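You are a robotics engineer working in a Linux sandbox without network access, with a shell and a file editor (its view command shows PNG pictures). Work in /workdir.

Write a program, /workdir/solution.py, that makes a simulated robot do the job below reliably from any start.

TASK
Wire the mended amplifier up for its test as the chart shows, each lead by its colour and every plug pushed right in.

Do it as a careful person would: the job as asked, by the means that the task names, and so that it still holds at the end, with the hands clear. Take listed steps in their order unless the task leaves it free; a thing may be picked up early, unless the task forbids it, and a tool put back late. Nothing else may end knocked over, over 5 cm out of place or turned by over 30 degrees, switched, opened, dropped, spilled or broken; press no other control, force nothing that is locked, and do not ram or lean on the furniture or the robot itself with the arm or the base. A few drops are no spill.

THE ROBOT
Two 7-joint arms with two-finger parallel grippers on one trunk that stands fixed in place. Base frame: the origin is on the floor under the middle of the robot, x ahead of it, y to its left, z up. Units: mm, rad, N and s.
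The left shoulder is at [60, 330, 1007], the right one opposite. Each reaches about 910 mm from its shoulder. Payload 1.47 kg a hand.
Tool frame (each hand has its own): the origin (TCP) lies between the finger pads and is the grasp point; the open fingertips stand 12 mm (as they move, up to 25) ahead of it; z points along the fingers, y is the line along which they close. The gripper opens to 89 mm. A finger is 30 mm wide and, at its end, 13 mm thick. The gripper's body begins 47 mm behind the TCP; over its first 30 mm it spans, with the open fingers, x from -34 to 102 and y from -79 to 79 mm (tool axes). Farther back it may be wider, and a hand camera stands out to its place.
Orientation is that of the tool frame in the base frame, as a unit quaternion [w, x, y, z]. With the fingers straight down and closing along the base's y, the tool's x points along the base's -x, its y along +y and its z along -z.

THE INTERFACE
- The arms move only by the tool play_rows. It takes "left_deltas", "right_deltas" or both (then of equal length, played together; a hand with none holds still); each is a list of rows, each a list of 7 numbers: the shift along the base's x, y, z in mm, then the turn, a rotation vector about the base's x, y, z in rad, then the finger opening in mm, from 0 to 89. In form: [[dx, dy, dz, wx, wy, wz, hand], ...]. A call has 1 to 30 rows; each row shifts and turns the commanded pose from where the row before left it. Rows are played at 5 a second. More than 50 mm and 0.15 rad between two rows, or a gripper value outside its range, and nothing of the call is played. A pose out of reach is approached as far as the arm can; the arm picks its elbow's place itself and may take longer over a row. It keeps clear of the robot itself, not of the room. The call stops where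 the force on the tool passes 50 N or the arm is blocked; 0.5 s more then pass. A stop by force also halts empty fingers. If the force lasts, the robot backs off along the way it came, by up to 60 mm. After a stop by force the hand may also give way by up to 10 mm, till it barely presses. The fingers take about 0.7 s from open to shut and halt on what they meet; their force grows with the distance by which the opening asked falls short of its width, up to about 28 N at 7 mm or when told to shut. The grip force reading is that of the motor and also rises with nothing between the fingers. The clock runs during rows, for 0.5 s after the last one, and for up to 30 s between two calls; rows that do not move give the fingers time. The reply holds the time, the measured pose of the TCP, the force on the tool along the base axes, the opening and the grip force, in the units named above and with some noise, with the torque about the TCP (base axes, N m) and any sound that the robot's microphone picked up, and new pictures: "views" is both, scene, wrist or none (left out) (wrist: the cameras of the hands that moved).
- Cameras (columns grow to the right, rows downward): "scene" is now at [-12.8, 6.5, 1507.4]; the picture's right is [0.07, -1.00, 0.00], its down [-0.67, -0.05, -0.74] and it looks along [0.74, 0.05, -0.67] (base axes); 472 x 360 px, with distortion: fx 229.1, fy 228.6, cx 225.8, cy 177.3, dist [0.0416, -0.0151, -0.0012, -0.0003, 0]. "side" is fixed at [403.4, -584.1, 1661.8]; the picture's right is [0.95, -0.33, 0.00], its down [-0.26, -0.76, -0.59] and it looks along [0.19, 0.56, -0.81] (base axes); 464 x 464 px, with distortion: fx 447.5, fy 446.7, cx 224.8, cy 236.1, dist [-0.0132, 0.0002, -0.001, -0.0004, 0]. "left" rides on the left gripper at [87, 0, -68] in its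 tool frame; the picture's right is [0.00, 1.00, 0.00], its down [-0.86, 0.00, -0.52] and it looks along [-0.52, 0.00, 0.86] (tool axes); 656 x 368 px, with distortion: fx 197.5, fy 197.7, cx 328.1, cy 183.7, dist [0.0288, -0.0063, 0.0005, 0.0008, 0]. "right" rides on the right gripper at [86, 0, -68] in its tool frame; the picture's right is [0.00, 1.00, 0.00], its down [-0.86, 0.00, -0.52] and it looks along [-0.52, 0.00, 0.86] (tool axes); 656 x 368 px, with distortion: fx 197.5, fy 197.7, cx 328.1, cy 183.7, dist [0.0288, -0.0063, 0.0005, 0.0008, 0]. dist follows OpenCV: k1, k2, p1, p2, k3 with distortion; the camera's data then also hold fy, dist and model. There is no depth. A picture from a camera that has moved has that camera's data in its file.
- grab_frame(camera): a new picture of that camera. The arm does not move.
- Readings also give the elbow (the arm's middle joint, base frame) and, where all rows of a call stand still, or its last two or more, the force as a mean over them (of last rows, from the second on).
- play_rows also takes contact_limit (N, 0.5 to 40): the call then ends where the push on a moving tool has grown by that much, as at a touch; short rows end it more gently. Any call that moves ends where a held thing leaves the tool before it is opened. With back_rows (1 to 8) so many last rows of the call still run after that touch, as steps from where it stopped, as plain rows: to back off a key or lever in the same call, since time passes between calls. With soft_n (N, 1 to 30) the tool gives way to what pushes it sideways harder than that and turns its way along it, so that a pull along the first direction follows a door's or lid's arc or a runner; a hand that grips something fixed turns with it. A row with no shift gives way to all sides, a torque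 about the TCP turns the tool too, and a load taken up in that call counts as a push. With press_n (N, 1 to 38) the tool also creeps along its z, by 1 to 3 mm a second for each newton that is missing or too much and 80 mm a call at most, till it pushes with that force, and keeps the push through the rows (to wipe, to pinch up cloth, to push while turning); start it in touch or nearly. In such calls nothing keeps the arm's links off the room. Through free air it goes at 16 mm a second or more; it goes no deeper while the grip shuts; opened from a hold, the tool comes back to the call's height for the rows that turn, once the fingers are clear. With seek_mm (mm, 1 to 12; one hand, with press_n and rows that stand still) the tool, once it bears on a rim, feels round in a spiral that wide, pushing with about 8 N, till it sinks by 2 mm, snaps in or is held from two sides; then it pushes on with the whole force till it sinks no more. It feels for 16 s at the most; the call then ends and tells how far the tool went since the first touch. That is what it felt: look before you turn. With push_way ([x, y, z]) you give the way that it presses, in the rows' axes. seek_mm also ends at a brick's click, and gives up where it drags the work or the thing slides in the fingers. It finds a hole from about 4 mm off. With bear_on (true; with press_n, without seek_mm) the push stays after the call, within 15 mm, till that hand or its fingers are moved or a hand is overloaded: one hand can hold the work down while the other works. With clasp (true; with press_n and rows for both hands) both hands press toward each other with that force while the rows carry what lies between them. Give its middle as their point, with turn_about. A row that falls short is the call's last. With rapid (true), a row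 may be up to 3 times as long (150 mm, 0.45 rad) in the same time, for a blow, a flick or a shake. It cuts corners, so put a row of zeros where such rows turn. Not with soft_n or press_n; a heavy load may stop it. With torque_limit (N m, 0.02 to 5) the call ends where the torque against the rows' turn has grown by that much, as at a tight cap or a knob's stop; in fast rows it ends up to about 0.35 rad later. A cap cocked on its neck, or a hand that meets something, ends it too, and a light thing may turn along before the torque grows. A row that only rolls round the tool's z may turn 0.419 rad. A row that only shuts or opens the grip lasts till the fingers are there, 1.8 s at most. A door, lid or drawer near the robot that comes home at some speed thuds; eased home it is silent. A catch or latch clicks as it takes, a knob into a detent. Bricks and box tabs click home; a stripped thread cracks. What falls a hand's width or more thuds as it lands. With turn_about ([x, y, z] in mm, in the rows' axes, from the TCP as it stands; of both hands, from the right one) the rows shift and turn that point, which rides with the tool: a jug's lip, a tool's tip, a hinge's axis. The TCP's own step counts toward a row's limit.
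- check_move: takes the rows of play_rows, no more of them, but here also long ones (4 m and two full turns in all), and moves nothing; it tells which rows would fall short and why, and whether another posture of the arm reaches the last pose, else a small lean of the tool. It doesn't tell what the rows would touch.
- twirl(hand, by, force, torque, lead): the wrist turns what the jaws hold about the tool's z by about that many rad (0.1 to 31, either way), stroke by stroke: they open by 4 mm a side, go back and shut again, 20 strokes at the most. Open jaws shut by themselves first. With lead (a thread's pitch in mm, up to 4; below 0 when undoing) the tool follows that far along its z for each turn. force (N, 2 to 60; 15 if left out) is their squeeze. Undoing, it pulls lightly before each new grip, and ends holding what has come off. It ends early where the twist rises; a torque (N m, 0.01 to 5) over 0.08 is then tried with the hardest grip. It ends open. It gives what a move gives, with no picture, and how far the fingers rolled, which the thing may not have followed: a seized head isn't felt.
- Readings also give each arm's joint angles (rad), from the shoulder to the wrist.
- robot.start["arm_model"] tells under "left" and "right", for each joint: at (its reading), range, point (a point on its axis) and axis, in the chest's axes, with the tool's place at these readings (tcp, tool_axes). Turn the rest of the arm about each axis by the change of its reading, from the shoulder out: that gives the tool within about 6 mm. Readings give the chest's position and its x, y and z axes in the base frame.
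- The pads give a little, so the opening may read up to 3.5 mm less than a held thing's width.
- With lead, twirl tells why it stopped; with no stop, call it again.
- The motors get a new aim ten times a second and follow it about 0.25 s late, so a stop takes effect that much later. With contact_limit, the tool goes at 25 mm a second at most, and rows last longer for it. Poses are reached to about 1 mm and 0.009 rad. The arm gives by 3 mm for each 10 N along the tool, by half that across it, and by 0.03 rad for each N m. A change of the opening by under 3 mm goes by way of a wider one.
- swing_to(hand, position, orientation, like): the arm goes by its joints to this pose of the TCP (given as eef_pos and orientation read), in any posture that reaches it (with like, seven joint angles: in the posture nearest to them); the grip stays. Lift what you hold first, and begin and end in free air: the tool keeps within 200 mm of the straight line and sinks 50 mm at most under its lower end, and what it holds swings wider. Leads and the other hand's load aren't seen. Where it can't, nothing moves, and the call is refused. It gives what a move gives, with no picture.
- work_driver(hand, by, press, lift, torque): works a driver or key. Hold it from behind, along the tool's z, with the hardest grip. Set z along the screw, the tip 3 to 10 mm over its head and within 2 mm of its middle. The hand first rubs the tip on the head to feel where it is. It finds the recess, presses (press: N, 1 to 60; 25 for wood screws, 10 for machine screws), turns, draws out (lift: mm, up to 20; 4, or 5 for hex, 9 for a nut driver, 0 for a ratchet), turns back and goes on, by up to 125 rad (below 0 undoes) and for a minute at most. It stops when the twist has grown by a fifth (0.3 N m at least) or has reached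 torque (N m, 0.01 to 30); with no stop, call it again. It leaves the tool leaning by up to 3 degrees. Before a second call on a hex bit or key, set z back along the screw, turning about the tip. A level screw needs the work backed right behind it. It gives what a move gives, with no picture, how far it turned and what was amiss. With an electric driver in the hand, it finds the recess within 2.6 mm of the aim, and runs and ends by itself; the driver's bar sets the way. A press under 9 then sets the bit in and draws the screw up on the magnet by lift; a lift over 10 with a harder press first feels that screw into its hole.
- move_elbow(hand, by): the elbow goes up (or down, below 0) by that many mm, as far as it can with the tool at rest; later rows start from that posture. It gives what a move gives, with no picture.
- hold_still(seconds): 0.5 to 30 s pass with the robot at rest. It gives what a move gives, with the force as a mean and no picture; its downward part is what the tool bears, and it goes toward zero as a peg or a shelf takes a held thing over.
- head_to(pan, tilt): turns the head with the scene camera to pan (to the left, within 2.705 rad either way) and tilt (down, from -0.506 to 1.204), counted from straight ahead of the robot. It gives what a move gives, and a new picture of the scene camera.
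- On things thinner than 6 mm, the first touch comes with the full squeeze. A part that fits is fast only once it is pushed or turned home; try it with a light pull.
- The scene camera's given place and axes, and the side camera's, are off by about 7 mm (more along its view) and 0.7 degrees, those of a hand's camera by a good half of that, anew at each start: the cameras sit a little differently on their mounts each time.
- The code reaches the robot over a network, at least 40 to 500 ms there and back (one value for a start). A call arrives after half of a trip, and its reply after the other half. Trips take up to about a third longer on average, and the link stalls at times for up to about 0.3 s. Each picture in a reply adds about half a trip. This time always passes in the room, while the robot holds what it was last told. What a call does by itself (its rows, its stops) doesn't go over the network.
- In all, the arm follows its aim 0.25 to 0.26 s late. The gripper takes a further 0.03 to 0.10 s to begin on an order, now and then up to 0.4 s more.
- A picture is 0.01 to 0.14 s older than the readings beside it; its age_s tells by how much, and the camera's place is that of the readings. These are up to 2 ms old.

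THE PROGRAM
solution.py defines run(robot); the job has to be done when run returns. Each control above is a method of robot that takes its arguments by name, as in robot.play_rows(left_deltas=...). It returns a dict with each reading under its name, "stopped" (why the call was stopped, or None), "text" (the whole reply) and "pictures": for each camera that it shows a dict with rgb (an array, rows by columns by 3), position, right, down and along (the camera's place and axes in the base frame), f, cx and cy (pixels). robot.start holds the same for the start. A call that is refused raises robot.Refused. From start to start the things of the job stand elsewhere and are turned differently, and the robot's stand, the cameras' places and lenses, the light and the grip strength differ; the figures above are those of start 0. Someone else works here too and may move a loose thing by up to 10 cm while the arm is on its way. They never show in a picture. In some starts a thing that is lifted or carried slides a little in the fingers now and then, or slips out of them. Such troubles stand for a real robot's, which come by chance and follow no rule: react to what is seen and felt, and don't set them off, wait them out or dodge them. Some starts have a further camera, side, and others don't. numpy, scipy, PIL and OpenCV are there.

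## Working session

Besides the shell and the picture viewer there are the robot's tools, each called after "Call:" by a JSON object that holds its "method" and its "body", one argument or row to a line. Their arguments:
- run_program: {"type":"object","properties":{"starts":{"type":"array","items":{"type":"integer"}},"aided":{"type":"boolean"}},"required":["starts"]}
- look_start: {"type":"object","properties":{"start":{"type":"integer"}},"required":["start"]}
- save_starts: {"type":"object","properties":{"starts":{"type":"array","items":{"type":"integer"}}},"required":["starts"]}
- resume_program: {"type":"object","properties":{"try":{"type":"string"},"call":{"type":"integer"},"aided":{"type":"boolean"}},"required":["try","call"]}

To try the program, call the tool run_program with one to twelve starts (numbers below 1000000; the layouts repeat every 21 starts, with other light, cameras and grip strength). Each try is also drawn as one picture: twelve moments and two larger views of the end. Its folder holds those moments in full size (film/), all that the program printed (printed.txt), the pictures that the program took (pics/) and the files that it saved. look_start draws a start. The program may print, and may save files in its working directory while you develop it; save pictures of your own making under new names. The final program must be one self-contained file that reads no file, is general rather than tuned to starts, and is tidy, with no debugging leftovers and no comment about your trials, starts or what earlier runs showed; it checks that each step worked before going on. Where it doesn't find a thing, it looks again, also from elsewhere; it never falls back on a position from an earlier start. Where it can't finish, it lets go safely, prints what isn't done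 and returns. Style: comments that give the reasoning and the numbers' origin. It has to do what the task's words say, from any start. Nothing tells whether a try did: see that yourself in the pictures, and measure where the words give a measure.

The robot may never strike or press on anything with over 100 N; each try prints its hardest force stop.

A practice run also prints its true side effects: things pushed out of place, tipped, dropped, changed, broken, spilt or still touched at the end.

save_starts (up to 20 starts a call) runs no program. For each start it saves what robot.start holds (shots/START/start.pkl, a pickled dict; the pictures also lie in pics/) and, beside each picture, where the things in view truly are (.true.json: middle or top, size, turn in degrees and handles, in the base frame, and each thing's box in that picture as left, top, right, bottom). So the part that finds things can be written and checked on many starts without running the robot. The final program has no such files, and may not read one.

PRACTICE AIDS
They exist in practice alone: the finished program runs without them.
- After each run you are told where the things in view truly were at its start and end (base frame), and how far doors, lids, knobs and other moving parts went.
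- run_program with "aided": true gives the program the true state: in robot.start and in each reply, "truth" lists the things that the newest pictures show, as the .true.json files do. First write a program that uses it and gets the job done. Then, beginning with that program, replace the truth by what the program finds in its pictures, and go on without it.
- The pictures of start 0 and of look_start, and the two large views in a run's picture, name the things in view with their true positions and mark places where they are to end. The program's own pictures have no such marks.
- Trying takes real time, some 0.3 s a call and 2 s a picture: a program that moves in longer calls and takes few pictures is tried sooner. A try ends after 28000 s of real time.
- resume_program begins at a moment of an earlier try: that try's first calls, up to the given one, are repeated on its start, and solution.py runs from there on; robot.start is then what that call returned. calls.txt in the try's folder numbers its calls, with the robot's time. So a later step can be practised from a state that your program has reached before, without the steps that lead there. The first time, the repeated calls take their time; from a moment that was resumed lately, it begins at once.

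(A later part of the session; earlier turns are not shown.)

```bash
cd /workdir && cat src/d_arm.py src/e_job.py
```

```text
# ---------------------------------------------------------------- the arms

class Arm:
    """One arm. Its aim is kept as a place, a yaw and a lean (see tool_axes)."""

    def __init__(self, robot, hand):
        self.robot, self.hand, self.reply = robot, hand, robot.start
        self.shoulder = vec(60, 330 * SIDE[hand], 1007)
        self.grip = 89.0
        self.snapped = self.popped = False  # Heard: a plug going home, a plug coming out.
        self.aim_here()

    def read(self, what):
        return self.reply[f"{self.hand}_{what}"]

    @property
    def pose(self):
        w, x, y, z = self.read("orientation")
        return np.array(self.read("eef_pos"), float), Rotation.from_quat([x, y, z, w]).as_matrix()

    def aim_here(self):
        """Take the measured pose for the aim, as the robot does after a stop."""
        self.position, self.axes = self.pose
        self.yaw = self.wound(self.position, bearing(self.axes[:, 1]) - 90)
        self.lean = float(np.degrees(np.arctan2(self.axes[:, 2] @ heading(self.yaw), -self.axes[2, 2])))

    def easy_yaw(self, position):
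        """The yaw at which the last joint is in the middle of its range: the camera then
        looks back at the shoulder. The hand can turn nearly half a turn from it either way."""
        return bearing(position - self.shoulder) + 180

    def wound(self, position, yaw):
        return self.easy_yaw(position) + wrap(yaw - self.easy_yaw(position))

    def spare(self, position, yaw, lean):
        """How far (mm) a pose lies within reach. Upper arm and forearm span 645 mm; the wrist
        is 247 mm behind the TCP and 76 mm to one side of the tool's axis. The last joint's
        turn counts too, with 5 mm to the degree."""
        fingers = tool_axes(yaw, lean)[:, 2]
        span = position - 247 * fingers - self.shoulder
        along = span @ fingers
        stretch = np.hypot(along, np.sqrt(max(span @ span - along ** 2, 0)) - 76)
        return min(645 - stretch, 5 * (160 - abs(wrap(yaw - self.easy_yaw(position)))))

    def rows_to(self, stops, step):
        """Rows through stops of (place, yaw, lean); None keeps the value."""
        rows, position, axes, yaw, lean = [], self.position, self.axes, self.yaw, self.lean
        for place, new_yaw, new_lean in stops:
            place = position if place is None else np.asarray(place, float)
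            new_yaw = yaw if new_yaw is None else self.wound(place, new_yaw)
            new_lean = lean if new_lean is None else new_lean
            askew = turn_of(tool_axes(yaw, lean).T @ axes)
            angle = np.radians(np.hypot(new_yaw - yaw, new_lean - lean)) + norm(askew)
            count = int(max(1, np.ceil(norm(place - position) / step), np.ceil(angle / 0.14)))
            for t in np.arange(1, count + 1) / count:
                new_axes = tool_axes(yaw + t * (new_yaw - yaw), lean + t * (new_lean - lean)) @ turn((1 - t) * askew)
                rows.append([*(place - position) / count, *turn_of(new_axes @ axes.T), self.grip])
                axes = new_axes
            position, yaw, lean = place, new_yaw, new_lean
        return rows, (position, axes, yaw, lean)

    def listen(self, reply):
        heard = "".join(line for line in reply["text"].splitlines() if line.startswith("heard"))
        self.snapped |= "snap" in heard
        self.popped |= "pop" in heard
        return reply

    def play(self, rows, **options):
        rows = [[float(value) for value in row] for row in rows]
        try:
            self.reply = self.listen(self.robot.play_rows(**{self.hand + "_deltas": rows}, **options))
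        except self.robot.Refused as refusal:
            print("REFUSED", refusal)  # DEBUG
            raise Trouble("a move was refused") from refusal
        return not self.reply["stopped"]

    def still(self, count):
        return [[0, 0, 0, 0, 0, 0, self.grip]] * count

    def go(self, *stops, step=40.0, rest=0, **options):
        """Move through the stops and rest for some rows; False if the arm was stopped or fell short."""
        rows, aim = self.rows_to(stops, step)
        rows, stretched = rows + self.still(rest), False
        for first in range(0, len(rows), 30):
            if not self.play(rows[first:first + 30], **options):
                self.aim_here()
                return False
            stretched |= "out of reach" in self.reply["text"]
        position, axes = self.pose
        if stretched and (norm(position - aim[0]) > 4 or norm(turn_of(axes @ aim[1].T)) > 0.03):
            self.aim_here()
            return False
        self.position, self.axes, self.yaw, self.lean = aim
        return True

    def shift(self, by, **options):
        return self.go((self.position + by, None, None), **options)

    def swing(self, place):
        """Go there by the joints, fingers down. This also undoes the twists that an arm
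        gathers along rows: it ends with the elbow up and the wrist straight."""
        x, y, z, w = Rotation.from_matrix(tool_axes(self.easy_yaw(place), 0)).as_quat()
        try:
            self.reply = self.listen(self.robot.swing_to(
                hand=self.hand, position=place.tolist(), orientation=[w, x, y, z],
                like=[0.6, 0.1, -0.5, 1.9, 0.1, 1.1, 0.0]))
        except self.robot.Refused:
            return False
        self.aim_here()
        return not self.reply["stopped"]

    def raise_wrist(self):
        """The wrist stands off the tool's axis away from the forearm. Where it hangs below
        that axis, a lower elbow swings it round to the side."""
        for _ in range(4):
            last = self.read("joint angles")[6]
            if (self.axes @ (np.cos(last), np.sin(last), 0))[2] < 0.2:
                break
            try:
                self.reply = self.listen(self.robot.move_elbow(hand=self.hand, by=-60))
            except self.robot.Refused:
                break
            self.aim_here()

    def set_grip(self, opening):
        self.grip = opening
        self.play(self.still(2))
        return self.read("grip_width")

    def picture(self):
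        picture = self.listen(self.robot.grab_frame(camera=self.hand))["pictures"][self.hand]
        return View(picture, self.hand, self.pose, self.read("grip_width"))


# ---------------------------------------------------------------- looking round

CAMERA = vec(87, 0, -68)  # In the hand's frame.
TRAVEL = 180.0  # Above the bench: clear of the cases (56 mm), their plugs and most loops of cable.


class Lookout:
    """Moves the two arms about, one at a time, and keeps what their cameras saw."""

    def __init__(self, robot):
        self.bench, self.arms = Bench(), {hand: Arm(robot, hand) for hand in HANDS}
        self.busy, self.last_seen, self.chart = set(HANDS), {}, None
        self.litter = {colour: np.empty((0, 3)) for colour in COLOURS}

    def park(self, arm):
        """Raise the empty hand and take it to its own side, clear of the bench and the other arm."""
        place = vec(350, 460 * SIDE[arm.hand], 1060)
        if arm.position[2] < 1000:
            arm.go((vec(*arm.position[:2], 1000), None, None))
        if not arm.swing(place):
            print("      swing refused")  # DEBUG
            arm.go((place, arm.easy_yaw(place), 0))
            arm.swing(place)
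        self.busy.discard(arm.hand)

    def use(self, hand):
        for other in self.busy - {hand}:
            self.park(self.arms[other])
        self.busy.add(hand)
        return self.arms[hand]

    def travel(self, arm, place, yaw, lean):
        """Take the empty hand to a pose: up, across and down."""
        z = max(self.bench.top + TRAVEL, place[2])
        stops = [(vec(*arm.position[:2], z), None, None)] * bool(arm.position[2] < self.bench.top + TRAVEL - 5)
        stops += [(vec(*place[:2], z), yaw, lean)] + [(place, None, None)] * bool(z > place[2])
        if not arm.go(*stops, rest=2):
            raise Trouble("the arm did not get to its place")

    def note(self, look):
        """Keep the points of a 2 mm grid on the bench that each colour covers."""
        grid = level_grid(self.bench.place((10, 10, 2)), 176, 584, 2.0, self.bench.yaw)

        def in_sight(points):
            near = np.linalg.norm(points - look.view.position, axis=-1) < 400
            return near & (look.view.sample(points, look.open) > 0.99)

        sight = in_sight(grid)
        for colour, old in self.litter.items():
            covered = sight & (look.view.sample(grid, look.strength(colour))[..., 0] > 0.35)
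            kept = old[~in_sight(old[None])[0]] if len(old) else old
            self.litter[colour] = np.concatenate([kept, grid[covered]])
        return look

    def forget(self, colour, place, radius):
        """Drop what was seen of a lead round a place from which it is being taken."""
        self.litter[colour] = self.litter[colour][np.linalg.norm(self.litter[colour] - place, axis=1) > radius]

    def look_at(self, place):
        """Look down on a place from 275 mm, which shows some 300 mm to either side."""
        arm = self.use("left" if place[1] > 0 else "right")
        yaw, arm.grip = self.bench.yaw + 180, 89.0
        self.travel(arm, vec(*place[:2], self.bench.top + 275) - tool_axes(yaw, -20) @ CAMERA, yaw, -20)
        return self.note(Look(arm.picture(), self.bench))

    def find_bench(self, arm):
        """Look for the instruments, first from straight ahead, then from other places."""
        side = SIDE[arm.hand]
        for x, y, z in ((580, 100, 940), (560, 0, 1020), (500, 200, 1060), (640, 100, 1060), (480, -50, 1100)):
            arm.go((vec(x, y * side, z), 0, 0), rest=2)
            view = arm.picture()
            if (self.bench.origin is not None or self.bench.recognise(view)) and self.bench.sight(view, 14) >= 4:
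                return view
            if not self.bench.sightings:
                self.bench.origin = None
        raise Trouble("the instruments were not found")

    def survey(self):
        """Measure the sockets and both cameras, read the chart and see where the leads lie."""
        bench, overhead, frontal = self.bench, [], []
        for hand in HANDS:
            arm, side = self.use(hand), SIDE[hand]
            overhead.append(self.find_bench(arm))
            bench.adjust()
            for local, lean, views in (((-20, 390 * side, 190), -20, overhead), ((-70, 110 * side, 140), -25, overhead),
                                       ((-110, 60 * side, 140), -75, frontal)):
                arm.go((bench.place(local), bench.yaw + 180, lean), rest=2)
                views.append(arm.picture())
                bench.sight(views[-1], 14)
                error = bench.adjust()
        print("bench", bench.origin, round(bench.yaw, 2), "error", round(error, 2))  # DEBUG
        self.read_chart(frontal)
        looks = [self.note(Look(view, bench)) for view in overhead]
        for colour in COLOURS:
            plugs = distinct(plug for look in looks for plug in look.plugs(colour, 0.8))
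            print("  ", colour, plugs[:3])  # DEBUG
            self.last_seen[colour] = plugs[0].middle if plugs else bench.place((-90, 0, 0))

    def read_chart(self, views):
        """Read the chart from the pictures at hand; if in doubt, from closer with either hand."""
        closer = [("right", -40), ("left", 40), ("right", 40), ("left", -40)]
        while True:
            stands = [(view, find_board(view, self.bench)) for view in views]
            votes = [chart_votes(view, self.bench, stand) for view, stand in stands if stand is not None]
            self.chart = chart_from(np.mean(votes, 0)) if votes else None
            print("chart", [stand for _, stand in stands], self.chart == KNOWN)  # DEBUG
            if self.chart:
                return
            if not closer:
                raise Trouble("the chart could not be read")
            hand, left = closer.pop(0)
            arm = self.use(hand)
            self.travel(arm, self.bench.place((20, left, TRAVEL)), self.bench.yaw + 180, -80)
            views = [arm.picture()]

    def clutter(self, colours, middle, yaw, half_x, half_y):
        """The area (mm^2) that these leads cover within a rectangle on the bench."""
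        area = 0.0
        for colour in colours:
            local = (self.litter[colour] - middle) @ about_z(yaw)
            area += 4.0 * np.sum((np.abs(local[:, 0]) < half_x) & (np.abs(local[:, 1]) < half_y))
        return area
```

```bash
cd /workdir && cat src/a_base.py src/b_bench.py; cat b.sh ed.py src/dbg.py
```

```text
"""Wire the amplifier up for its test as the chart shows."""
import functools
import itertools

import cv2
import numpy as np
from scipy.optimize import least_squares, linear_sum_assignment
from scipy.spatial.transform import Rotation

HANDS = ("left", "right")
SIDE = {"left": 1.0, "right": -1.0}
UP = np.array([0.0, 0.0, 1.0])


class Trouble(Exception):
    """A step did not work out; the caller may try it again in another way."""


class Lost(Trouble):
    """A lead is out of sight or reach; trying again at once is of no use."""


# ---------------------------------------------------------------- geometry

def vec(*values):
    return np.array(values, float)


def norm(v):
    return float(np.linalg.norm(v))


def turn(rotvec):
    return Rotation.from_rotvec(rotvec).as_matrix()


def turn_of(matrix):
    return Rotation.from_matrix(matrix).as_rotvec()


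def about_z(degrees):
    return turn(UP * np.radians(degrees))


def heading(degrees):
    return about_z(degrees)[:, 0]


def bearing(v):
    return float(np.degrees(np.arctan2(v[1], v[0])))


def wrap(degrees):
    return (degrees + 180.0) % 360.0 - 180.0


def tool_axes(yaw, lean):
    """The hand's axes. With no lean the fingers point down and the camera looks along
    the heading `yaw`; a lean tips the fingers that way too, which lowers the camera."""
    return about_z(yaw) @ turn([0.0, -np.radians(lean), 0.0]) @ np.diag([-1.0, 1.0, -1.0])


def box_corners(low, high):
    return np.array(list(itertools.product(*zip(low, high))), float)


def peak(scores):
    """Row and column of the highest score, refined by a parabola; None at the border."""
    i, j = np.unravel_index(np.argmax(scores), scores.shape)
    if not (0 < i < scores.shape[0] - 1 and 0 < j < scores.shape[1] - 1):
        return None

    def vertex(a, b, c):
        return 0.5 * (a - c) / min(a - 2 * b + c, -1e-9)

    return i + vertex(*scores[i - 1:i + 2, j]), j + vertex(*scores[i, j - 1:j + 2])


# ---------------------------------------------------------------- cameras

class View:
    """One picture of a hand camera, with the error of its mount taken out."""

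    def __init__(self, picture, hand, pose, opening):
        self.hand, self.pose, self.opening = hand, pose, opening
        self.rgb = np.asarray(picture["rgb"], np.uint8)
        self.told_position = np.array(picture["position"], float)
        self.told_axes = np.array([picture[k] for k in ("right", "down", "along")], float).T
        self.focal = vec(picture["f"], picture.get("fy", picture["f"]))
        self.middle = vec(picture["cx"], picture["cy"])
        self.lens = np.array(picture.get("dist", np.zeros(5)), float)
        self.mount(np.zeros(6))

    def mount(self, error):
        """Apply a mount error: shift (mm) and turn (mrad) in the camera's own axes."""
        self.position = self.told_position + self.told_axes @ error[:3]
        self.axes = self.told_axes @ turn(error[3:] * 1e-3)
        return self

    def pixels(self, points):
        """Where points show. What lies behind or far beside the camera lands off the picture."""
        p = (np.asarray(points, float) - self.position) @ self.axes
        depth = np.maximum(p[..., 2], np.hypot(p[..., 0], p[..., 1]) / 2.4 + 1e-6)
        x, y = p[..., 0] / depth, p[..., 1] / depth
        k1, k2, p1, p2, k3 = self.lens
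        rr = x * x + y * y
        gain = 1 + rr * (k1 + rr * (k2 + rr * k3))
        u = x * gain + 2 * p1 * x * y + p2 * (rr + 2 * x * x)
        v = y * gain + 2 * p2 * x * y + p1 * (rr + 2 * y * y)
        return np.stack([u, v], -1) * self.focal + self.middle

    def rays(self, pixels):
        matrix = np.diag([*self.focal, 1.0])
        matrix[:2, 2] = self.middle
        flat = cv2.undistortPointsIter(np.asarray(pixels, float).reshape(-1, 1, 2), matrix, self.lens,
                                       None, None, (cv2.TERM_CRITERIA_COUNT, 20, 0)).reshape(-1, 2)
        return np.c_[flat, np.ones(len(flat))] @ self.axes.T

    def at_height(self, pixels, z):
        rays = self.rays(pixels)
        return self.position + rays * ((z - self.position[2]) / rays[:, 2])[:, None]

    def mm_per_pixel(self, point):
        return float((point - self.position) @ self.axes[:, 2] / self.focal[0])

    def outline(self, points, mask=None):
        """Paint the convex outline of points into a mask of the picture's size."""
        mask = np.zeros(self.rgb.shape[:2], np.uint8) if mask is None else mask
        cv2.fillConvexPoly(mask, cv2.convexHull(np.round(self.pixels(points)).astype(np.int32)), 1)
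        return mask

    def own_hand(self):
        """Mask of what the hand hides from its own camera."""
        position, axes = self.pose
        mask = np.zeros(self.rgb.shape[:2], np.uint8)
        for low, high in gripper_boxes(self.opening)[:-1]:
            self.outline(position + box_corners(low, high) @ axes.T, mask)
        return cv2.dilate(mask, np.ones((5, 5), np.uint8))

    def sample(self, points, image=None):
        """The picture (or a map made from it) at the places where a grid of points shows."""
        uv = self.pixels(points).astype(np.float32)
        return cv2.remap(self.rgb if image is None else image, uv[..., 0], uv[..., 1], cv2.INTER_LINEAR)


def level_grid(middle, half_x, half_y, step, yaw=0.0):
    """Points of a level rectangle; rows run along the heading `yaw`, columns across it."""
    along, across = np.meshgrid(np.arange(-round(half_x / step), round(half_x / step) + 1) * step,
                                np.arange(-round(half_y / step), round(half_y / step) + 1) * step,
                                indexing="ij")
    return middle + along[..., None] * heading(yaw) + across[..., None] * heading(yaw + 90)


def gripper_boxes(opening):
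    """The hand as boxes in its own frame: fingers, their links, the body and last the camera.
    The fingers ride on 55 mm links, so their tips go from 12 mm (open) to 25 mm ahead."""
    gap = opening / 2
    tip = -30 + np.sqrt(55.0 ** 2 - (gap - 9) ** 2)
    boxes = []
    for s in (-1, 1):
        boxes.append(((-15, s * gap, tip - 42), (15, s * (gap + 13), tip)))
        boxes.append(((-17, s * min(gap + 2, 12), -50), (17, s * (gap + 36), tip - 38)))
    return boxes + [((-24, -72, -100), (24, 72, -47)), ((-34, -52, -150), (34, 52, -62)),
                    ((66, -19, -100), (102, 19, -60))]


# ---------------------------------------------------------------- the instruments

# Measured in close pictures, in mm from the bench top under the middle of the amplifier's
# front row: back, left, up. Each instrument: its left side, its right side, its height.
CASES = {"generator": (263, 177, 48), "supply": (164, 76, 56), "amplifier": (64, -64, 42),
         "meter": (-75, -145, 38), "speaker": (-155, -255, 54)}
CASE_FRONT, CASE_BACK = -25, 105
SHADES = {"generator": 0.5, "supply": 0.9, "amplifier": 0.18, "meter": 0.7, "speaker": 0.5}  # In green light.
# Each socket: its instrument, how far back and left it is, and whether its ring is red.
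SOCKETS = {
    "generator OUT": ("generator", 0, 235, True), "generator COM": ("generator", 0, 205, False),
    "supply +12 V": ("supply", 0, 135, True), "supply 0 V": ("supply", 0, 105, False),
    "amplifier V+": ("amplifier", 45, 45, True), "amplifier GND": ("amplifier", 45, 15, False),
    "amplifier SPK+": ("amplifier", 45, -45, True), "amplifier IN": ("amplifier", 0, 45, True),
    "amplifier COM": ("amplifier", 0, 15, False), "amplifier SPK-": ("amplifier", 0, -45, False),
    "meter A": ("meter", 0, -95, True), "meter COM": ("meter", 0, -125, False),
    "speaker -": ("speaker", 0, -190, False), "speaker +": ("speaker", 0, -220, True)}
LAYOUT = {name: vec(back, left, CASES[case][2]) for name, (case, back, left, _) in SOCKETS.items()}


def find_socket(view, name, guess, reach, rings_only=False):
    """The pixel of a socket that lies within `reach` mm of `guess`, or None.

    In green light every socket looks alike: a dark disc with pale rings 2.3 to 3.3 mm and
    7 to 8 mm from its middle. The rings give the truest middle; the disc against its case
    serves where a soft lens has blurred them away."""
    u, v = view.pixels(guess)
    ray = guess - view.position
    height, width = view.rgb.shape[:2]
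    if not (10 < u < width - 10 and 10 < v < height - 10) or -ray[2] < 0.45 * norm(ray):
        return None
    step, half = 0.25, 10.0
    radius = np.linalg.norm(level_grid(np.zeros(3), half, half, step), axis=-1)
    zones = np.digitize(radius, [2.3, 3.3, 7.0, 8.1])
    patch = view.sample(level_grid(guess, reach + half, reach + half, step), view.rgb[..., 1].astype(np.float32))
    for shades, blur, rim, least in (([0, 1, 0, 1, 0], 0.7, 7.9, 0.7),
                                     ([0.05, 0.5, 0.12, 0.6, SHADES[SOCKETS[name][0]]], 1.3, 8.8, 0.85)):
        drawing = cv2.GaussianBlur(np.float32(shades)[zones], (0, 0), blur * norm(ray) / view.focal[0] / step)
        scores = cv2.matchTemplate(patch, drawing, cv2.TM_CCOEFF_NORMED, mask=np.float32(radius < rim))
        scores = np.nan_to_num(scores, posinf=0.0, neginf=0.0)
        at = peak(scores)
        if at is not None and scores.max() > least:
            return view.pixels(guess + vec(at[0] * step - reach, at[1] * step - reach, 0))
        if rings_only:
            break
    return None


class Bench:
    """Where the instruments stand, and how each hand camera really sits on its mount."""

    def __init__(self):
        self.origin, self.yaw = None, 0.0
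        self.mounts = {hand: np.zeros(6) for hand in HANDS}
        self.offsets = {name: np.zeros(3) for name in SOCKETS}
        self.sightings = []

    @property
    def top(self):
        return self.origin[2]

    def place(self, local):
        return self.origin + np.asarray(local, float) @ about_z(self.yaw).T

    def local(self, points):
        return (np.asarray(points, float) - self.origin) @ about_z(self.yaw)

    def socket(self, name):
        return self.place(LAYOUT[name]) + self.offsets[name]

    def recognise(self, view):
        """Find the row by its seven red sockets. Any two red spots, taken for two of them,
        fix its place, turn and height; the guess that explains the most spots wins."""
        rgb = view.rgb.astype(np.float32) + 8
        red = (rgb[..., 0] > 1.9 * np.maximum(rgb[..., 1], rgb[..., 2])).astype(np.uint8)
        _, _, stats, spots = cv2.connectedComponentsWithStats(red)
        spots = spots[(stats[:, 4] >= 10) & (stats[:, 2:4].max(1) < 30)]
        if len(spots) < 5:
            return False
        rays = view.rays(spots)
        slopes = rays[:, :2] / -np.minimum(rays[:, 2:], -1e-3)
        reds = np.array([LAYOUT[name] for name in SOCKETS if SOCKETS[name][3]])
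        best = (0.0, None, None)
        for a, b in itertools.combinations(reds, 2):
            for i, j in itertools.permutations(range(len(spots)), 2):
                drop = 300.0
                for _ in range(3):
                    span = slopes[i] * (drop - a[2]) - slopes[j] * (drop - b[2])
                    drop = a[2] + (drop - a[2]) * norm((a - b)[:2]) / max(norm(span), 1e-6)
                yaw = wrap(bearing(span) - bearing(a - b))
                if abs(yaw) > 45 or not 120 < drop < 600:
                    continue
                origin = view.position + vec(*slopes[i] * (drop - a[2]), a[2] - drop) - about_z(yaw) @ a
                shown = view.pixels(origin + reds @ about_z(yaw).T)
                misses = np.linalg.norm(shown[:, None] - spots, axis=-1).min(1)
                score = np.exp(-(misses / 4) ** 2).sum()
                if score > best[0]:
                    best = (score, origin, yaw)
        if best[0] < 4.2:
            return False
        _, self.origin, self.yaw = best
        return True

    def sight(self, view, reach, names=SOCKETS):
        """Note the sockets that a picture shows; their number is returned."""
        view.mount(self.mounts[view.hand])
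        found = {name: find_socket(view, name, self.socket(name), reach) for name in names}
        found = {name: pixel for name, pixel in found.items() if pixel is not None}
        if found:
            self.sightings.append((view, found))
        return len(found)

    def adjust(self):
        """Fit the row's place and both mounts to all sightings. Seen with the hand turned
        different ways, a mount's error shifts the sockets differently and so gives itself
        away. Weights: a sighting is good to 0.15 px; a mount is off by some 4 mm and 7 mrad."""
        names = list(SOCKETS)
        spread = np.r_[np.tile([4, 4, 4, 7, 7, 7], 2), np.full(3 * len(names), 1.0)]

        def adopt(x):
            self.origin, self.yaw = x[:3].copy(), x[3]
            self.mounts = dict(zip(HANDS, x[4:16].reshape(2, 6).copy()))
            self.offsets = dict(zip(names, x[16:].reshape(-1, 3).copy()))

        def misses(x):
            adopt(x)
            axes = about_z(self.yaw)
            places = {name: self.origin + axes @ LAYOUT[name] + self.offsets[name] for name in names}
            errors = [(view.mount(self.mounts[view.hand]).pixels([places[name] for name in found])
                       - list(found.values())).ravel() / 0.15 for view, found in self.sightings]
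            return np.concatenate(errors + [x[4:] / spread])

        first = np.r_[self.origin, self.yaw, *self.mounts.values(), *self.offsets.values()]
        fit = least_squares(misses, first, loss="soft_l1", f_scale=2.0, xtol=1e-5, ftol=1e-5)
        return 0.15 * float(np.median(np.abs(misses(fit.x)[:-len(spread)])))

# b.sh [driver | final]
cd /workdir; S="src/a_base.py src/b_bench.py src/c_leads.py src/c_chart.py src/d_arm.py src/e_job.py src/f_wire.py"
if [ "$1" = final ]; then cat $S | grep -v '# DEBUG$' > solution.py; else cat $S src/dbg.py $1 > solution.py; fi
python3 -m py_compile solution.py; python3 -m pyflakes solution.py 2>/dev/null; date
s=None; p=None
def load(f):
    global s,p; p='src/'+f; s=open(p).read()
def save(): open(p,'w').write(s)
def rep(a,b,cnt=1):
    global s
    assert s.count(a)>=1,a
    s=s.replace(a,b,cnt)
def between(a,b,new):
    global s
    i=s.index(a); j=s.index(b,i) if b else len(s); s=s[:i]+new+s[j:]

import pickle, time, os, builtins
np.set_printoptions(precision=1,suppress=True,linewidth=200)
KNOWN={'red': ['supply +12 V', 'amplifier V+'], 'yellow': ['generator OUT', 'amplifier IN'], 'green': ['generator COM', 'amplifier COM'], 'blue': ['amplifier SPK+', 'meter A'], 'purple': ['amplifier SPK-', 'speaker -'], 'white': ['meter COM', 'speaker +'], 'black': ['supply 0 V', 'amplifier GND']}
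Plug.__repr__=lambda p:f"({p.middle[0]:.0f},{p.middle[1]:.0f},{p.middle[2]:.1f} y{wrap(p.yaw):.0f} d{p.dip:.0f} s{p.score:.2f})"
SPY=[]
def _small(o):
    o=dict(o)
    o['pictures']={c:dict(p,rgb=cv2.imencode('.jpg',np.asarray(p['rgb'],np.uint8)[:,:,::-1],[cv2.IMWRITE_JPEG_QUALITY,93,cv2.IMWRITE_JPEG_SAMPLING_FACTOR,cv2.IMWRITE_JPEG_SAMPLING_FACTOR_444])[1].tobytes()) for c,p in (o.get('pictures') or {}).items()}
    return o
class Spy:
    def __init__(s,robot,verbose=True,log='calls.log'):
        s.f=open(log,'w'); SPY.append(s)
        s.r=robot; s.start=robot.start; s.Refused=robot.Refused; s.log=[('start',{},_small(robot.start))]; s.n=0; s.verbose=verbose; s.t0=time.time()
    def keep(s,job):
        b=dict(job.bench.__dict__); b['sightings']=[]; pickle.dump(b,open('bench.pkl','wb'))
    def __getattr__(s,name):
        f=getattr(s.r,name)
        def g(**k):
            t=time.time(); o=f(**k); s.n+=1
            s.log.append((name,k,_small(o)))
            if s.verbose:
                extra=[l[:150].replace('the force on the tool changed by as much as was asked; the commanded pose now lies on the row','contact') for l in o['text'].split('\n') if not l.startswith(('left_','right_','time_s','chest','head pan','left joints','right joints','taken'))]
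                opts={a:b for a,b in k.items() if not a.endswith('_deltas')}
                hs=[h for h in HANDS if h+'_deltas' in k or k.get('hand')==h]
                line=f"#{s.n} {name[:5]} {' '.join(f'{a[:4]}={b}' for a,b in opts.items()) if name!='swing_to' else ''}"
                if 'time_s' in o and name not in ('check_move','grab_frame'):
                    line+=f" t={o['time_s']}"
                    for h in hs: line+=f" {h[0]} n={len(k.get(h+'_deltas',[]))} p={np.array(o[h+'_eef_pos'])} F={np.array(o[h+'_force'])} w={o[h+'_grip_width']} q={np.array(o[h+'_joint angles'])}"
                print(' '.join(line.split()), *( ['>>',extra] if extra else []),file=s.f,flush=True)
                heard=[l for l in extra if ('heard' in l and l!='heard: snap') or 'leant' in l]
                if heard: print('      ',heard)
            return o
        return g
    def save(s):
        pickle.dump(s.log,open('log.pkl','wb')); print('real time',round(time.time()-s.t0))

_out=open('notes.txt','w')
def print(*a,**k):
    if 'file' in k: return builtins.print(*a,**k)
    builtins.print(f'#{SPY[0].n if SPY else 0}',*a,file=_out,flush=True)
```

```bash
cd /workdir && cat src/c_leads.py src/c_chart.py; cat n.sh mock.py | head -80
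```

```text
# ---------------------------------------------------------------- the leads

MAT = ((-165, -575), (190, 593))  # Corners of the mat as far back as the chart, in bench axes.
# Hue of each lead against the mat, in degrees. White and black go by brightness instead.
HUES = {"red": 5, "yellow": 55, "green": 132, "blue": -144, "purple": -72}
COLOURS = (*HUES, "white", "black")
# A plug, measured in close pictures: its radius along its axis, counted forward from the
# shoulder where the pin comes out. From behind: cable, cone and body.
PLUG_RADIUS, PIN_LENGTH = 5.5, 15.0
PLUG_PROFILE = ((-54, -39, -38, -27.5, -27, 0), (1.8, 1.8, 2.2, 4.2, PLUG_RADIUS, PLUG_RADIUS))
ALONG, ASIDE = np.meshgrid(np.arange(-50, 12.1), np.arange(-9, 9.1), indexing="ij")


@functools.lru_cache(maxsize=None)
def plug_outline(slant, blur):
    """A plug as it shows on a sheet through its axis, to a camera `slant` degrees off that axis.
    Each ring of the plug shows as an ellipse; together they make its outline."""
    rings = np.arange(-54, 0.1, 0.5)
    gaps = np.hypot((ALONG[..., None] - rings) * np.tan(np.radians(min(slant, 76))), ASIDE[..., None])
    return np.clip(0.5 - (gaps - np.interp(rings, *PLUG_PROFILE)).min(-1) / blur, 0, 1)


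def tint_strength(ratio, colour):
    """How strongly each pixel has this colour, from its log ratio to a grey ground.
    A lead of that colour gives 0.4 to 1.4."""
    r, g, b = np.moveaxis(ratio, -1, 0)
    tint = (2 * r - g - b) / np.sqrt(6) + 1j * (g - b) / np.sqrt(2)
    if colour in HUES:
        tint = tint * np.exp(-1j * np.radians(HUES[colour]))
        strength = tint.real - 3 * np.maximum(np.abs(tint.imag) - 0.15 * tint.real - 0.02, 0)
    else:
        level = (r + g + b) / 3
        strength = np.minimum(level if colour == "white" else -level - 0.3, 0.6)
        strength -= 5 * np.maximum(np.abs(tint) - 0.2, 0)
    return np.maximum(strength, 0).astype(np.float32)


class Look:
    """A picture of the bench, sorted into the leads' colours."""

    def __init__(self, view, bench):
        self.view, self.bench = view.mount(bench.mounts[view.hand]), bench
        self.hidden = view.own_hand()
        for left, right, height in CASES.values():
            view.outline(bench.place(box_corners((CASE_FRONT, right, 0), (CASE_BACK, left, height))), self.hidden)
        self.ratio = self.against_mat()
        self.open, self.strengths = (1 - self.hidden).astype(np.float32), {}

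    def against_mat(self):
        """The log ratio of each pixel to the bare mat around it, which is free of the light's
        colour and of soft shadows. The mat's colour is found by leaving out what differs."""
        (front, right), (back, left) = MAT
        corners = np.array([(front, right, 0), (back, right, 0), (back, left, 0), (front, left, 0)])
        rim = np.linspace(corners, np.roll(corners, -1, 0), 40, axis=1).reshape(-1, 3)
        sight = np.zeros_like(self.hidden)
        cv2.fillPoly(sight, [np.round(self.view.pixels(self.bench.place(rim))).astype(np.int32)], 1)
        sight = sight > self.hidden
        log = np.log(self.view.rgb.astype(np.float32) + 10)
        if sight.sum() < 100:
            return np.zeros_like(log)
        tint = log - log.mean(-1, keepdims=True)
        grey = sight & (np.linalg.norm(tint - np.median(tint[sight], 0), axis=-1) < 0.1)
        bare, usual = grey, np.median(log[sight], 0)
        for spread, tolerance in ((16, 0.4), (10, 0.2), (7, 0.2)):
            weight = bare.astype(np.float32)
            mat = cv2.GaussianBlur(log * weight[..., None], (0, 0), spread) + 1e-3 * usual
            mat /= cv2.GaussianBlur(weight, (0, 0), spread)[..., None] + 1e-3
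            bare = grey & (np.linalg.norm(log - mat, axis=-1) < tolerance)
        return log - mat

    def strength(self, colour):
        """Two maps of the picture: how strong the colour is, and what is not hidden."""
        if colour not in self.strengths:
            # Closing fills the gleam that runs down a plug's back.
            closed = cv2.morphologyEx(tint_strength(self.ratio, colour), cv2.MORPH_CLOSE,
                                      cv2.getStructuringElement(cv2.MORPH_ELLIPSE, (5, 5)))
            self.strengths[colour] = np.dstack([closed * self.open, self.open])
        return self.strengths[colour]

    def misfit(self, plug):
        """Seen less expected outline of a plug, and how much of the plug is in sight."""
        ray = plug.middle - self.view.position
        across = np.cross(plug.axis, ray)
        slant = np.degrees(np.arctan2(norm(across), abs(plug.axis @ ray)))
        expected = plug_outline(4 * round(slant / 4), 1 + round(2 * self.view.mm_per_pixel(plug.middle)) / 2)
        sheet = plug.shoulder + ALONG[..., None] * plug.axis + ASIDE[..., None] * across / norm(across)
        seen, sight = np.moveaxis(self.view.sample(sheet, self.strength(plug.colour)), -1, 0)
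        in_sight = (sight * expected).sum() / expected.sum()
        sight = sight * ((ALONG < 0) | (np.abs(ASIDE) > 3))  # The bare pin may look any colour.
        level = max((seen * expected ** 4).sum() / max((sight * expected ** 4).sum(), 1), 0.35)
        misses = (np.clip(seen / level * 2 - 0.5, 0, 1) - expected) * sight / np.sqrt((expected ** 2).sum())
        return misses.ravel(), in_sight

    def score(self, plug):
        """1 for a perfect match. Plugs give over 0.85; cables and the bench's edge under 0.75."""
        misses, in_sight = self.misfit(plug)
        return in_sight - misses @ misses / max(in_sight, 0.1)

    def plugs(self, colour, least):
        """The plugs of a colour that lie on the bench, the surest first."""
        (front, right), (back, left) = MAT
        grid = level_grid(self.bench.place(((front + back) / 2, (left + right) / 2, PLUG_RADIUS)),
                          (back - front) / 2 + 15, (left - right) / 2 + 15, 1.0, self.bench.yaw)
        flat = np.minimum(self.view.sample(grid, self.strength(colour))[..., 0], 1.0)
        # A plug's body fills a small square, unlike a cable, and leaves a large one mostly bare.
        body = cv2.morphologyEx(flat, cv2.MORPH_OPEN, np.ones((6, 6), np.uint8))
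        body = cv2.GaussianBlur(body, (0, 0), 3) - 2 * cv2.blur(body, (61, 61))
        body[np.linalg.norm(grid - self.view.position, axis=-1) > 420] = 0
        found = []
        for _ in range(8):
            i, j = np.unravel_index(np.argmax(body), body.shape)
            if body[i, j] < 0.15:
                break
            cv2.circle(body, (int(j), int(i)), 16, 0, -1)
            # Body and cone look much alike from either end, so both ways round are fitted.
            line = max(range(0, 360, 20), key=lambda yaw: self.score(Plug(colour, grid[i, j], yaw)))
            for yaw in (line, line + 180):
                guesses = [Plug(colour, grid[i, j] + ahead * heading(yaw), yaw + turned)
                           for ahead in range(-6, 13, 3) for turned in (-10, 0, 10)]
                found.append(max(guesses, key=self.score).fitted([self]))
        # The bench's pale rim round the mat is as wide as a plug; only a sure match counts there.
        inside = [min(*(spot - MAT[0]), *(MAT[1] - spot)) for spot in (self.bench.local(p.middle)[:2] for p in found)]
        return distinct(plug for plug, gap in zip(found, inside) if plug.score > (least if gap > 8 else 0.85))


class Plug:
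    """A loose plug. Its pin points along the heading `yaw` and `dip` degrees down."""

    def __init__(self, colour, middle, yaw, dip=0.0, score=0.0):
        self.colour, self.middle, self.yaw, self.dip, self.score = colour, middle, yaw, dip, score
        self.axis = heading(yaw) * np.cos(np.radians(dip)) - UP * np.sin(np.radians(dip))
        self.shoulder = middle + 15 * self.axis

    def lowest(self):
        """The height of its lowest point: the pin's tip or either end of the body."""
        return min(self.shoulder[2] + along * self.axis[2] - radius * np.cos(np.radians(self.dip))
                   for along, radius in ((PIN_LENGTH, 2.0), (0.0, PLUG_RADIUS), (-27.0, PLUG_RADIUS)))

    def fitted(self, looks):
        """The plug near this one that fits the pictures best. Height and dip need two."""
        # The unknowns are counted from 100, which makes the trial steps 0.5 mm and 2 degrees.
        def moved(x):
            dx, dy, turned, dz, dipped = np.r_[x - 100, 0, 0][:5]
            return Plug(self.colour, self.middle + vec(dx, dy, dz), self.yaw + 4 * turned, self.dip + 4 * dipped)

        plug = moved(least_squares(lambda x: np.concatenate([look.misfit(moved(x))[0] for look in looks]),
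                                   np.full(3 if len(looks) == 1 else 5, 100.0),
                                   diff_step=0.005, max_nfev=12 * len(looks), xtol=1e-3 / len(looks) ** 2).x)
        plug.score = float(np.mean([look.score(plug) for look in looks]))
        return plug


def distinct(plugs):
    kept = []
    for plug in sorted(plugs, key=lambda p: -p.score):
        if all(norm(plug.middle - other.middle) > 18 for other in kept):
            kept.append(plug)
    return kept


# ---------------------------------------------------------------- the chart

# The board, measured in close pictures: half its width and how far it leans back. It draws
# the instruments from above, 0.771 times as wide, with the front sockets 114 mm up its face
# and the rear ones 171 mm.
BOARD_HALF, BOARD_LEAN = 210.7, np.radians(29.5)
DRAWN = {name: vec(0.771 * left - 2.6, 171.2 if back else 114.1) for name, (_, back, left, _) in SOCKETS.items()}


def on_board(bench, stands, spots):
    """Spots (left, up) of a board whose foot stands at (back, left, yaw) in bench axes."""
    back, left, yaw = np.moveaxis(np.asarray(stands)[..., None, :], -1, 0)
    depth, cos, sin = spots[..., 1] * np.sin(BOARD_LEAN), np.cos(np.radians(yaw)), np.sin(np.radians(yaw))
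    return bench.place(np.stack(np.broadcast_arrays(
        back + cos * depth - sin * spots[..., 0], left + sin * depth + cos * spots[..., 0],
        5 + spots[..., 1] * np.cos(BOARD_LEAN)), -1))


def find_board(view, bench):
    """Where the board stands, or None. Its foot and sides are brighter inside than outside."""
    light = np.log(view.mount(bench.mounts[view.hand]).rgb[..., 1] + np.float32(10))
    steps = np.linspace(0, 1, 9)[:, None]
    rim = np.concatenate([(BOARD_HALF, 20) + steps * (0, 150), (-BOARD_HALF, 20) + steps * (0, 150),
                          (-180, 0) + steps * (360, 0)])
    inward = np.repeat([(-1, 0), (1, 0), (0, 1)], len(steps), axis=0)
    stand = vec(210, 0, 0)
    for reach, step, margin in (((80, 250, 24), (8, 8, 4), 9), ((12, 12, 4), (1, 1, 0.5), 2.5)):
        stands = stand + np.array(list(itertools.product(*[np.arange(-r, r + 0.1, s) for r, s in zip(reach, step)])))
        inner, outer = (view.sample(on_board(bench, stands, rim + side * margin * inward), light) for side in (1, -1))
        edges = np.where(outer > 0, np.minimum(inner - outer, 0.8), 0).reshape(len(stands), 3, -1).mean(-1)
        best = np.argmax(edges.sum(-1))
        stand = stands[best]
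    return stand if edges[best].min() > 0.15 else None


def chart_votes(view, bench, stand):
    """For each socket and colour, how surely such a line leaves that socket on the chart.
    Lines leave upward or sideways, or go down behind the socket's name."""
    stubs = ((0, 1, 8, 20), (1, 0, 8, 15), (-1, 0, 8, 15), (0, -1, 27, 39))
    face = np.stack(np.meshgrid(np.arange(-200.0, 200, 8), np.arange(80.0, 200, 8)), -1)
    log = np.log(view.rgb + np.float32(10))
    ratio = log - np.median(view.sample(on_board(bench, stand, face), log), (0, 1))
    votes = np.zeros((len(SOCKETS), len(COLOURS)))
    for j, colour in enumerate(COLOURS):
        strength = tint_strength(ratio, colour)
        for (i, name), (x, y, near, far) in itertools.product(enumerate(SOCKETS), stubs):
            stub = DRAWN[name] + np.linspace(near, far, 7)[:, None, None] * (x, y)
            line = view.sample(on_board(bench, stand, stub + np.arange(-3.0, 4)[:, None] * (y, x)), strength)
            votes[i, j] = max(votes[i, j], np.percentile(line.max(1), 25))
    # A white line hardly shows on white paper, so white goes to the sockets with no other line.
    votes[:, COLOURS.index("white")] = 0.15
    return votes


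def chart_from(votes):
    """The two sockets of each colour, or None unless every socket clearly has its own."""
    rows, columns = linear_sum_assignment(np.repeat(votes, 2, axis=1), maximize=True)
    if (votes.argmax(1)[rows] != columns // 2).any():
        return None
    names = np.array(list(SOCKETS))
    return {colour: names[columns // 2 == j].tolist() for j, colour in enumerate(COLOURS)}
# condensed notes: only the unusual lines
for r in "$@"; do for d in runs/${r}*; do echo "== $d"; grep -E "TROUBLE|CRASH|REFUSED|Not done|Stopped|All seven|real time|seek.*False|snap False|unplug|put down|drawn out|carry:|heard|leant|refused|Error|sweep st|plough st|rearrange|short of|snap True proud (0\.9|[1-9]|-[2-9])|check: bare (\[.+\]|.*True)|now cost.*style \([^8]|now cost inf" $d/notes.txt | uniq -f1 | awk '{k=$0; sub(/^#[0-9]+/,"",k); if (++c[k]<=2) print}' | sed 's/ \+/ /g' | cut -c1-${W:-130} | head -${N:-40}; done; done
# smoke test of the job's logic with a teleporting robot
import sys,pickle,numpy as np,random,os,time
os.makedirs('/tmp/mock',exist_ok=True); src=open('/workdir/solution.py').read(); os.chdir('/tmp/mock')
g={}; exec(src,g); globals().update({k:v for k,v in g.items() if not k.startswith('__') and k!='print'})
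random.seed(int(sys.argv[1]) if len(sys.argv)>1 else 0); P=float(sys.argv[2]) if len(sys.argv)>2 else 0.0
class Fake:
    class Refused(Exception): pass
    def __init__(s):
        s.p={'left':vec(413,208,1031),'right':vec(413,-208,1031)}; s.R={h:tool_axes(0,0) for h in HANDS}; s.w={h:89 for h in HANDS}; s.start=s.rep(); s.n=0
    def rep(s,stopped=None,text='heard: snap'):
        o=dict(stopped=stopped,text=text,time_s=0,pictures={})
        for h in HANDS:
            x,y,z,w=Rotation.from_matrix(s.R[h]).as_quat()
            o.update({h+'_eef_pos':s.p[h].copy(),h+'_orientation':[w,x,y,z],h+'_grip_width':s.w[h],h+'_force':[0,0,17],h+'_joint angles':[0]*7})
        return o
    def play_rows(s,left_deltas=None,right_deltas=None,**k):
        h='left' if left_deltas else 'right'; rows=left_deltas or right_deltas; assert 1<=len(rows)<=30; s.n+=1
        for r in rows:
            assert norm(r[:3])<=50 and norm(r[3:6])<=0.15,r
            s.p[h]=s.p[h]+r[:3]; s.R[h]=turn(r[3:6])@s.R[h]
            if r[6]>0 or s.w[h]>12: s.w[h]=max(r[6],11.5) if random.random()>P else max(r[6],0.0)
            if k.get('contact_limit')==3 and abs(abs(r[2])-1.25)<0.06 and s.p[h][2]<s.stop+0.01: return s.rep('contact')
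        return s.rep()
    def swing_to(s,hand,position,orientation,like):
        w,x,y,z=orientation; s.p[hand]=np.array(position); s.R[hand]=Rotation.from_quat([x,y,z,w]).as_matrix(); return s.rep()
    def move_elbow(s,**k): return s.rep()
fake=Fake(); fake.stop=-1
J=g['Job']
def survey(self):
    self.bench.origin=vec(670,9,742); self.chart=g['KNOWN'] if 'KNOWN' in g else None
    for c,(x,y,a) in dict(red=(-73,9,86),blue=(-127,216,-68),yellow=(-134,-155,78),black=(-44,-387,-158),green=(10,366,176),white=(17,465,145),purple=(90,-300,173)).items():
        self.last_seen[c]=self.bench.place((x,y,5.5)); YAW[c]=a
YAW={}
def find(self,c):
    p=Plug(c,vec(*self.last_seen[c][:2],747.5),YAW[c],score=0.95); t=np.arange(40,200,2.0)[:,None]
    self.litter[c]=np.concatenate([p.middle-t*p.axis+a*heading(p.yaw+90)-3.5*UP for a in (-1,1)])
    return [p] if random.random()>P else []
def measure(self,grip):
    self.travel(self.use(grip.arm.hand),grip.plug.middle+120*UP,grip.yaw,0); grip.arm.grip=22
    if random.random()<P: raise Trouble('moved')
    return grip.plug
def gauge(self,arm,name): arm.go(self.over(name,-12,0,0))
def push(self,arm,name): arm.go(self.over(name,0,0,-15+3*(random.random()<P)))
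J.survey,J.find,J.measure,J.gauge,J.push=survey,find,measure,gauge,push
J.look_at=lambda self,place:type('L',(),{'view':None})
g['find_socket']=lambda *a,**k: (1 if random.random()<P/5 else None)
t=time.time(); g['run'](fake); print('calls',fake.n,'time',round(time.time()-t))
os.system("grep -cE 'TROUBLE' notes.txt; grep -c unplug notes.txt; grep -c 'put down' notes.txt; grep -A12 CRASH notes.txt; tail -4 notes.txt")
```

```bash
cd /workdir && sed -n 326,362p src/f_wire.py; grep -h "push: snap True" runs/021_start14*/notes.txt | sed 's/ \+/ /g' | cut -c1-200; ls runs | tail -14
```

```text
        return self.bench.socket(name) - tool_axes(yaw, lean) @ hold.shoulder, yaw, lean

    def socket_cost(self, arm, name):
        """How awkward a socket is for an arm; it grows as the arm has to cross the robot's middle."""
        across = -SIDE[arm.hand] * self.bench.socket(name)[1]
        spare = arm.spare(*self.socket_pose(Hold.squarely(GRIP_ANGLE, 3), name))
        return np.inf if spare < 20 or across > 230 else across / 3 + max(0, across - 130)

    def barring(self, name):
        """A socket whose plug is in the hand's way to this one, or None."""
        return next((other for other in self.filled if bars(other, name)), None)

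    def tip(self, arm, name):
        """Where the tip of the held pin is, counted from a socket's mouth."""
        position, axes = arm.pose
        return position + axes @ (self.hold.shoulder + PIN_LENGTH * self.hold.axis) - self.bench.socket(name)

    def proud(self, arm, name):
        """How far the held plug's shoulder is above a socket's mouth."""
        return self.tip(arm, name)[2] + PIN_LENGTH

    def over(self, name, back, left, height):
        """The pose of the hand that puts the pin's tip so far from a socket's mouth."""
        seat, yaw, lean = self.socket_pose(self.hold, name)
        return seat + about_z(self.bench.yaw) @ (back, left, PIN_LENGTH + height), yaw, lean

    def approach(self, arm, name):
        """Bring the pin to a socket from the front, low down. Loops of cable are thus shoved
        back; from above they would be pressed onto the socket."""
        before = -50 - LAYOUT[name][0]
        self.carry(arm, self.over(name, before, 0, 45))
        if LAYOUT[name][0] > 0:  # At a rear socket a low wrist would come down on the bench's edge.
            arm.raise_wrist()
        self.carry(arm, self.over(name, before, 0, 8))
        self.carry(arm, self.over(name, -12, 0, 8), step=10)

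    def gauge(self, arm, name):
#61 push: snap True proud 0.8 F -2.1 w 11.7 [-6.6 -0.3 8.3] 4.2 [-4.3 -1.3 13.5] 0.9* [-4.2 0.2 15.3] 0.7*
#90 push: snap True proud -0.0 F 2.2 w 11.2 [ 1.6 -0.7 11.2] 0.0* [-2.2 1.4 18.8] -0.0*
#120 push: snap True proud 0.1 F 4.8 w 11.5 [-3.4 0.5 9.9] 0.1* [-4.8 2. 15.1] 0.1*
#150 push: snap True proud -0.1 F -2.3 w 11.5 [-3.5 -2. 7.7] 0.3* [-6.8 -2.7 14.9] -0.0*
#180 push: snap True proud 0.4 F -0.3 w 11.5 [-2.7 -2.4 9.3] 1.2* [-4.8 -3.8 13.7] 0.5*
#207 push: snap True proud 0.1 F -2.6 w 12.0 [-2. -1.4 8. ] 1.0* [-4.5 -0.1 15.6] 0.1*
#239 push: snap True proud 0.1 F 3.4 w 11.8 [-7.6 1. 14.9] 0.1* [-4.7 0.9 15.4] 0.1*
#267 push: snap True proud -0.3 F 3.7 w 12.3 [-2.2 0.1 10.5] 0.2* [-3.1 0.2 16. ] -0.2*
#296 push: snap True proud 0.1 F 2.7 w 11.3 [-3.8 2.1 9.2] 0.7* [-4.6 2.7 15.9] -0.0*
#323 push: snap True proud -0.0 F 4.5 w 11.9 [-3.9 0. 11.8] 0.0* [-5.1 -0.1 16. ] -0.1*
#370 push: snap True proud 0.1 F 2.1 w 11.3 [-5.3 -2.5 11. ] 0.1* [-4.9 -2.5 15.7] 0.1*
#397 push: snap True proud -0.2 F 1.5 w 12.5 [-1.9 -3.6 10.2] -0.2* [-4.7 -3.8 15.5] -0.3*
#428 push: snap True proud 0.1 F 1.6 w 11.7 [-0.7 -0.9 7.8] 1.0* [-4.5 0.9 13. ] 0.1* [-3.9 0.7 15. ] 0.1*
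#455 push: snap True proud 0.1 F -2.2 w 12.1 [-3.5 -2.5 10.3] 0.1* [-5.1 -1.8 15.5] 0.1*
019_start6
019_start7
020_start24
020_start25
020_start27
020_start8
021_start10
021_start12
021_start14
021_start15
021_start16
021_start17
021_start18
021_start29
```

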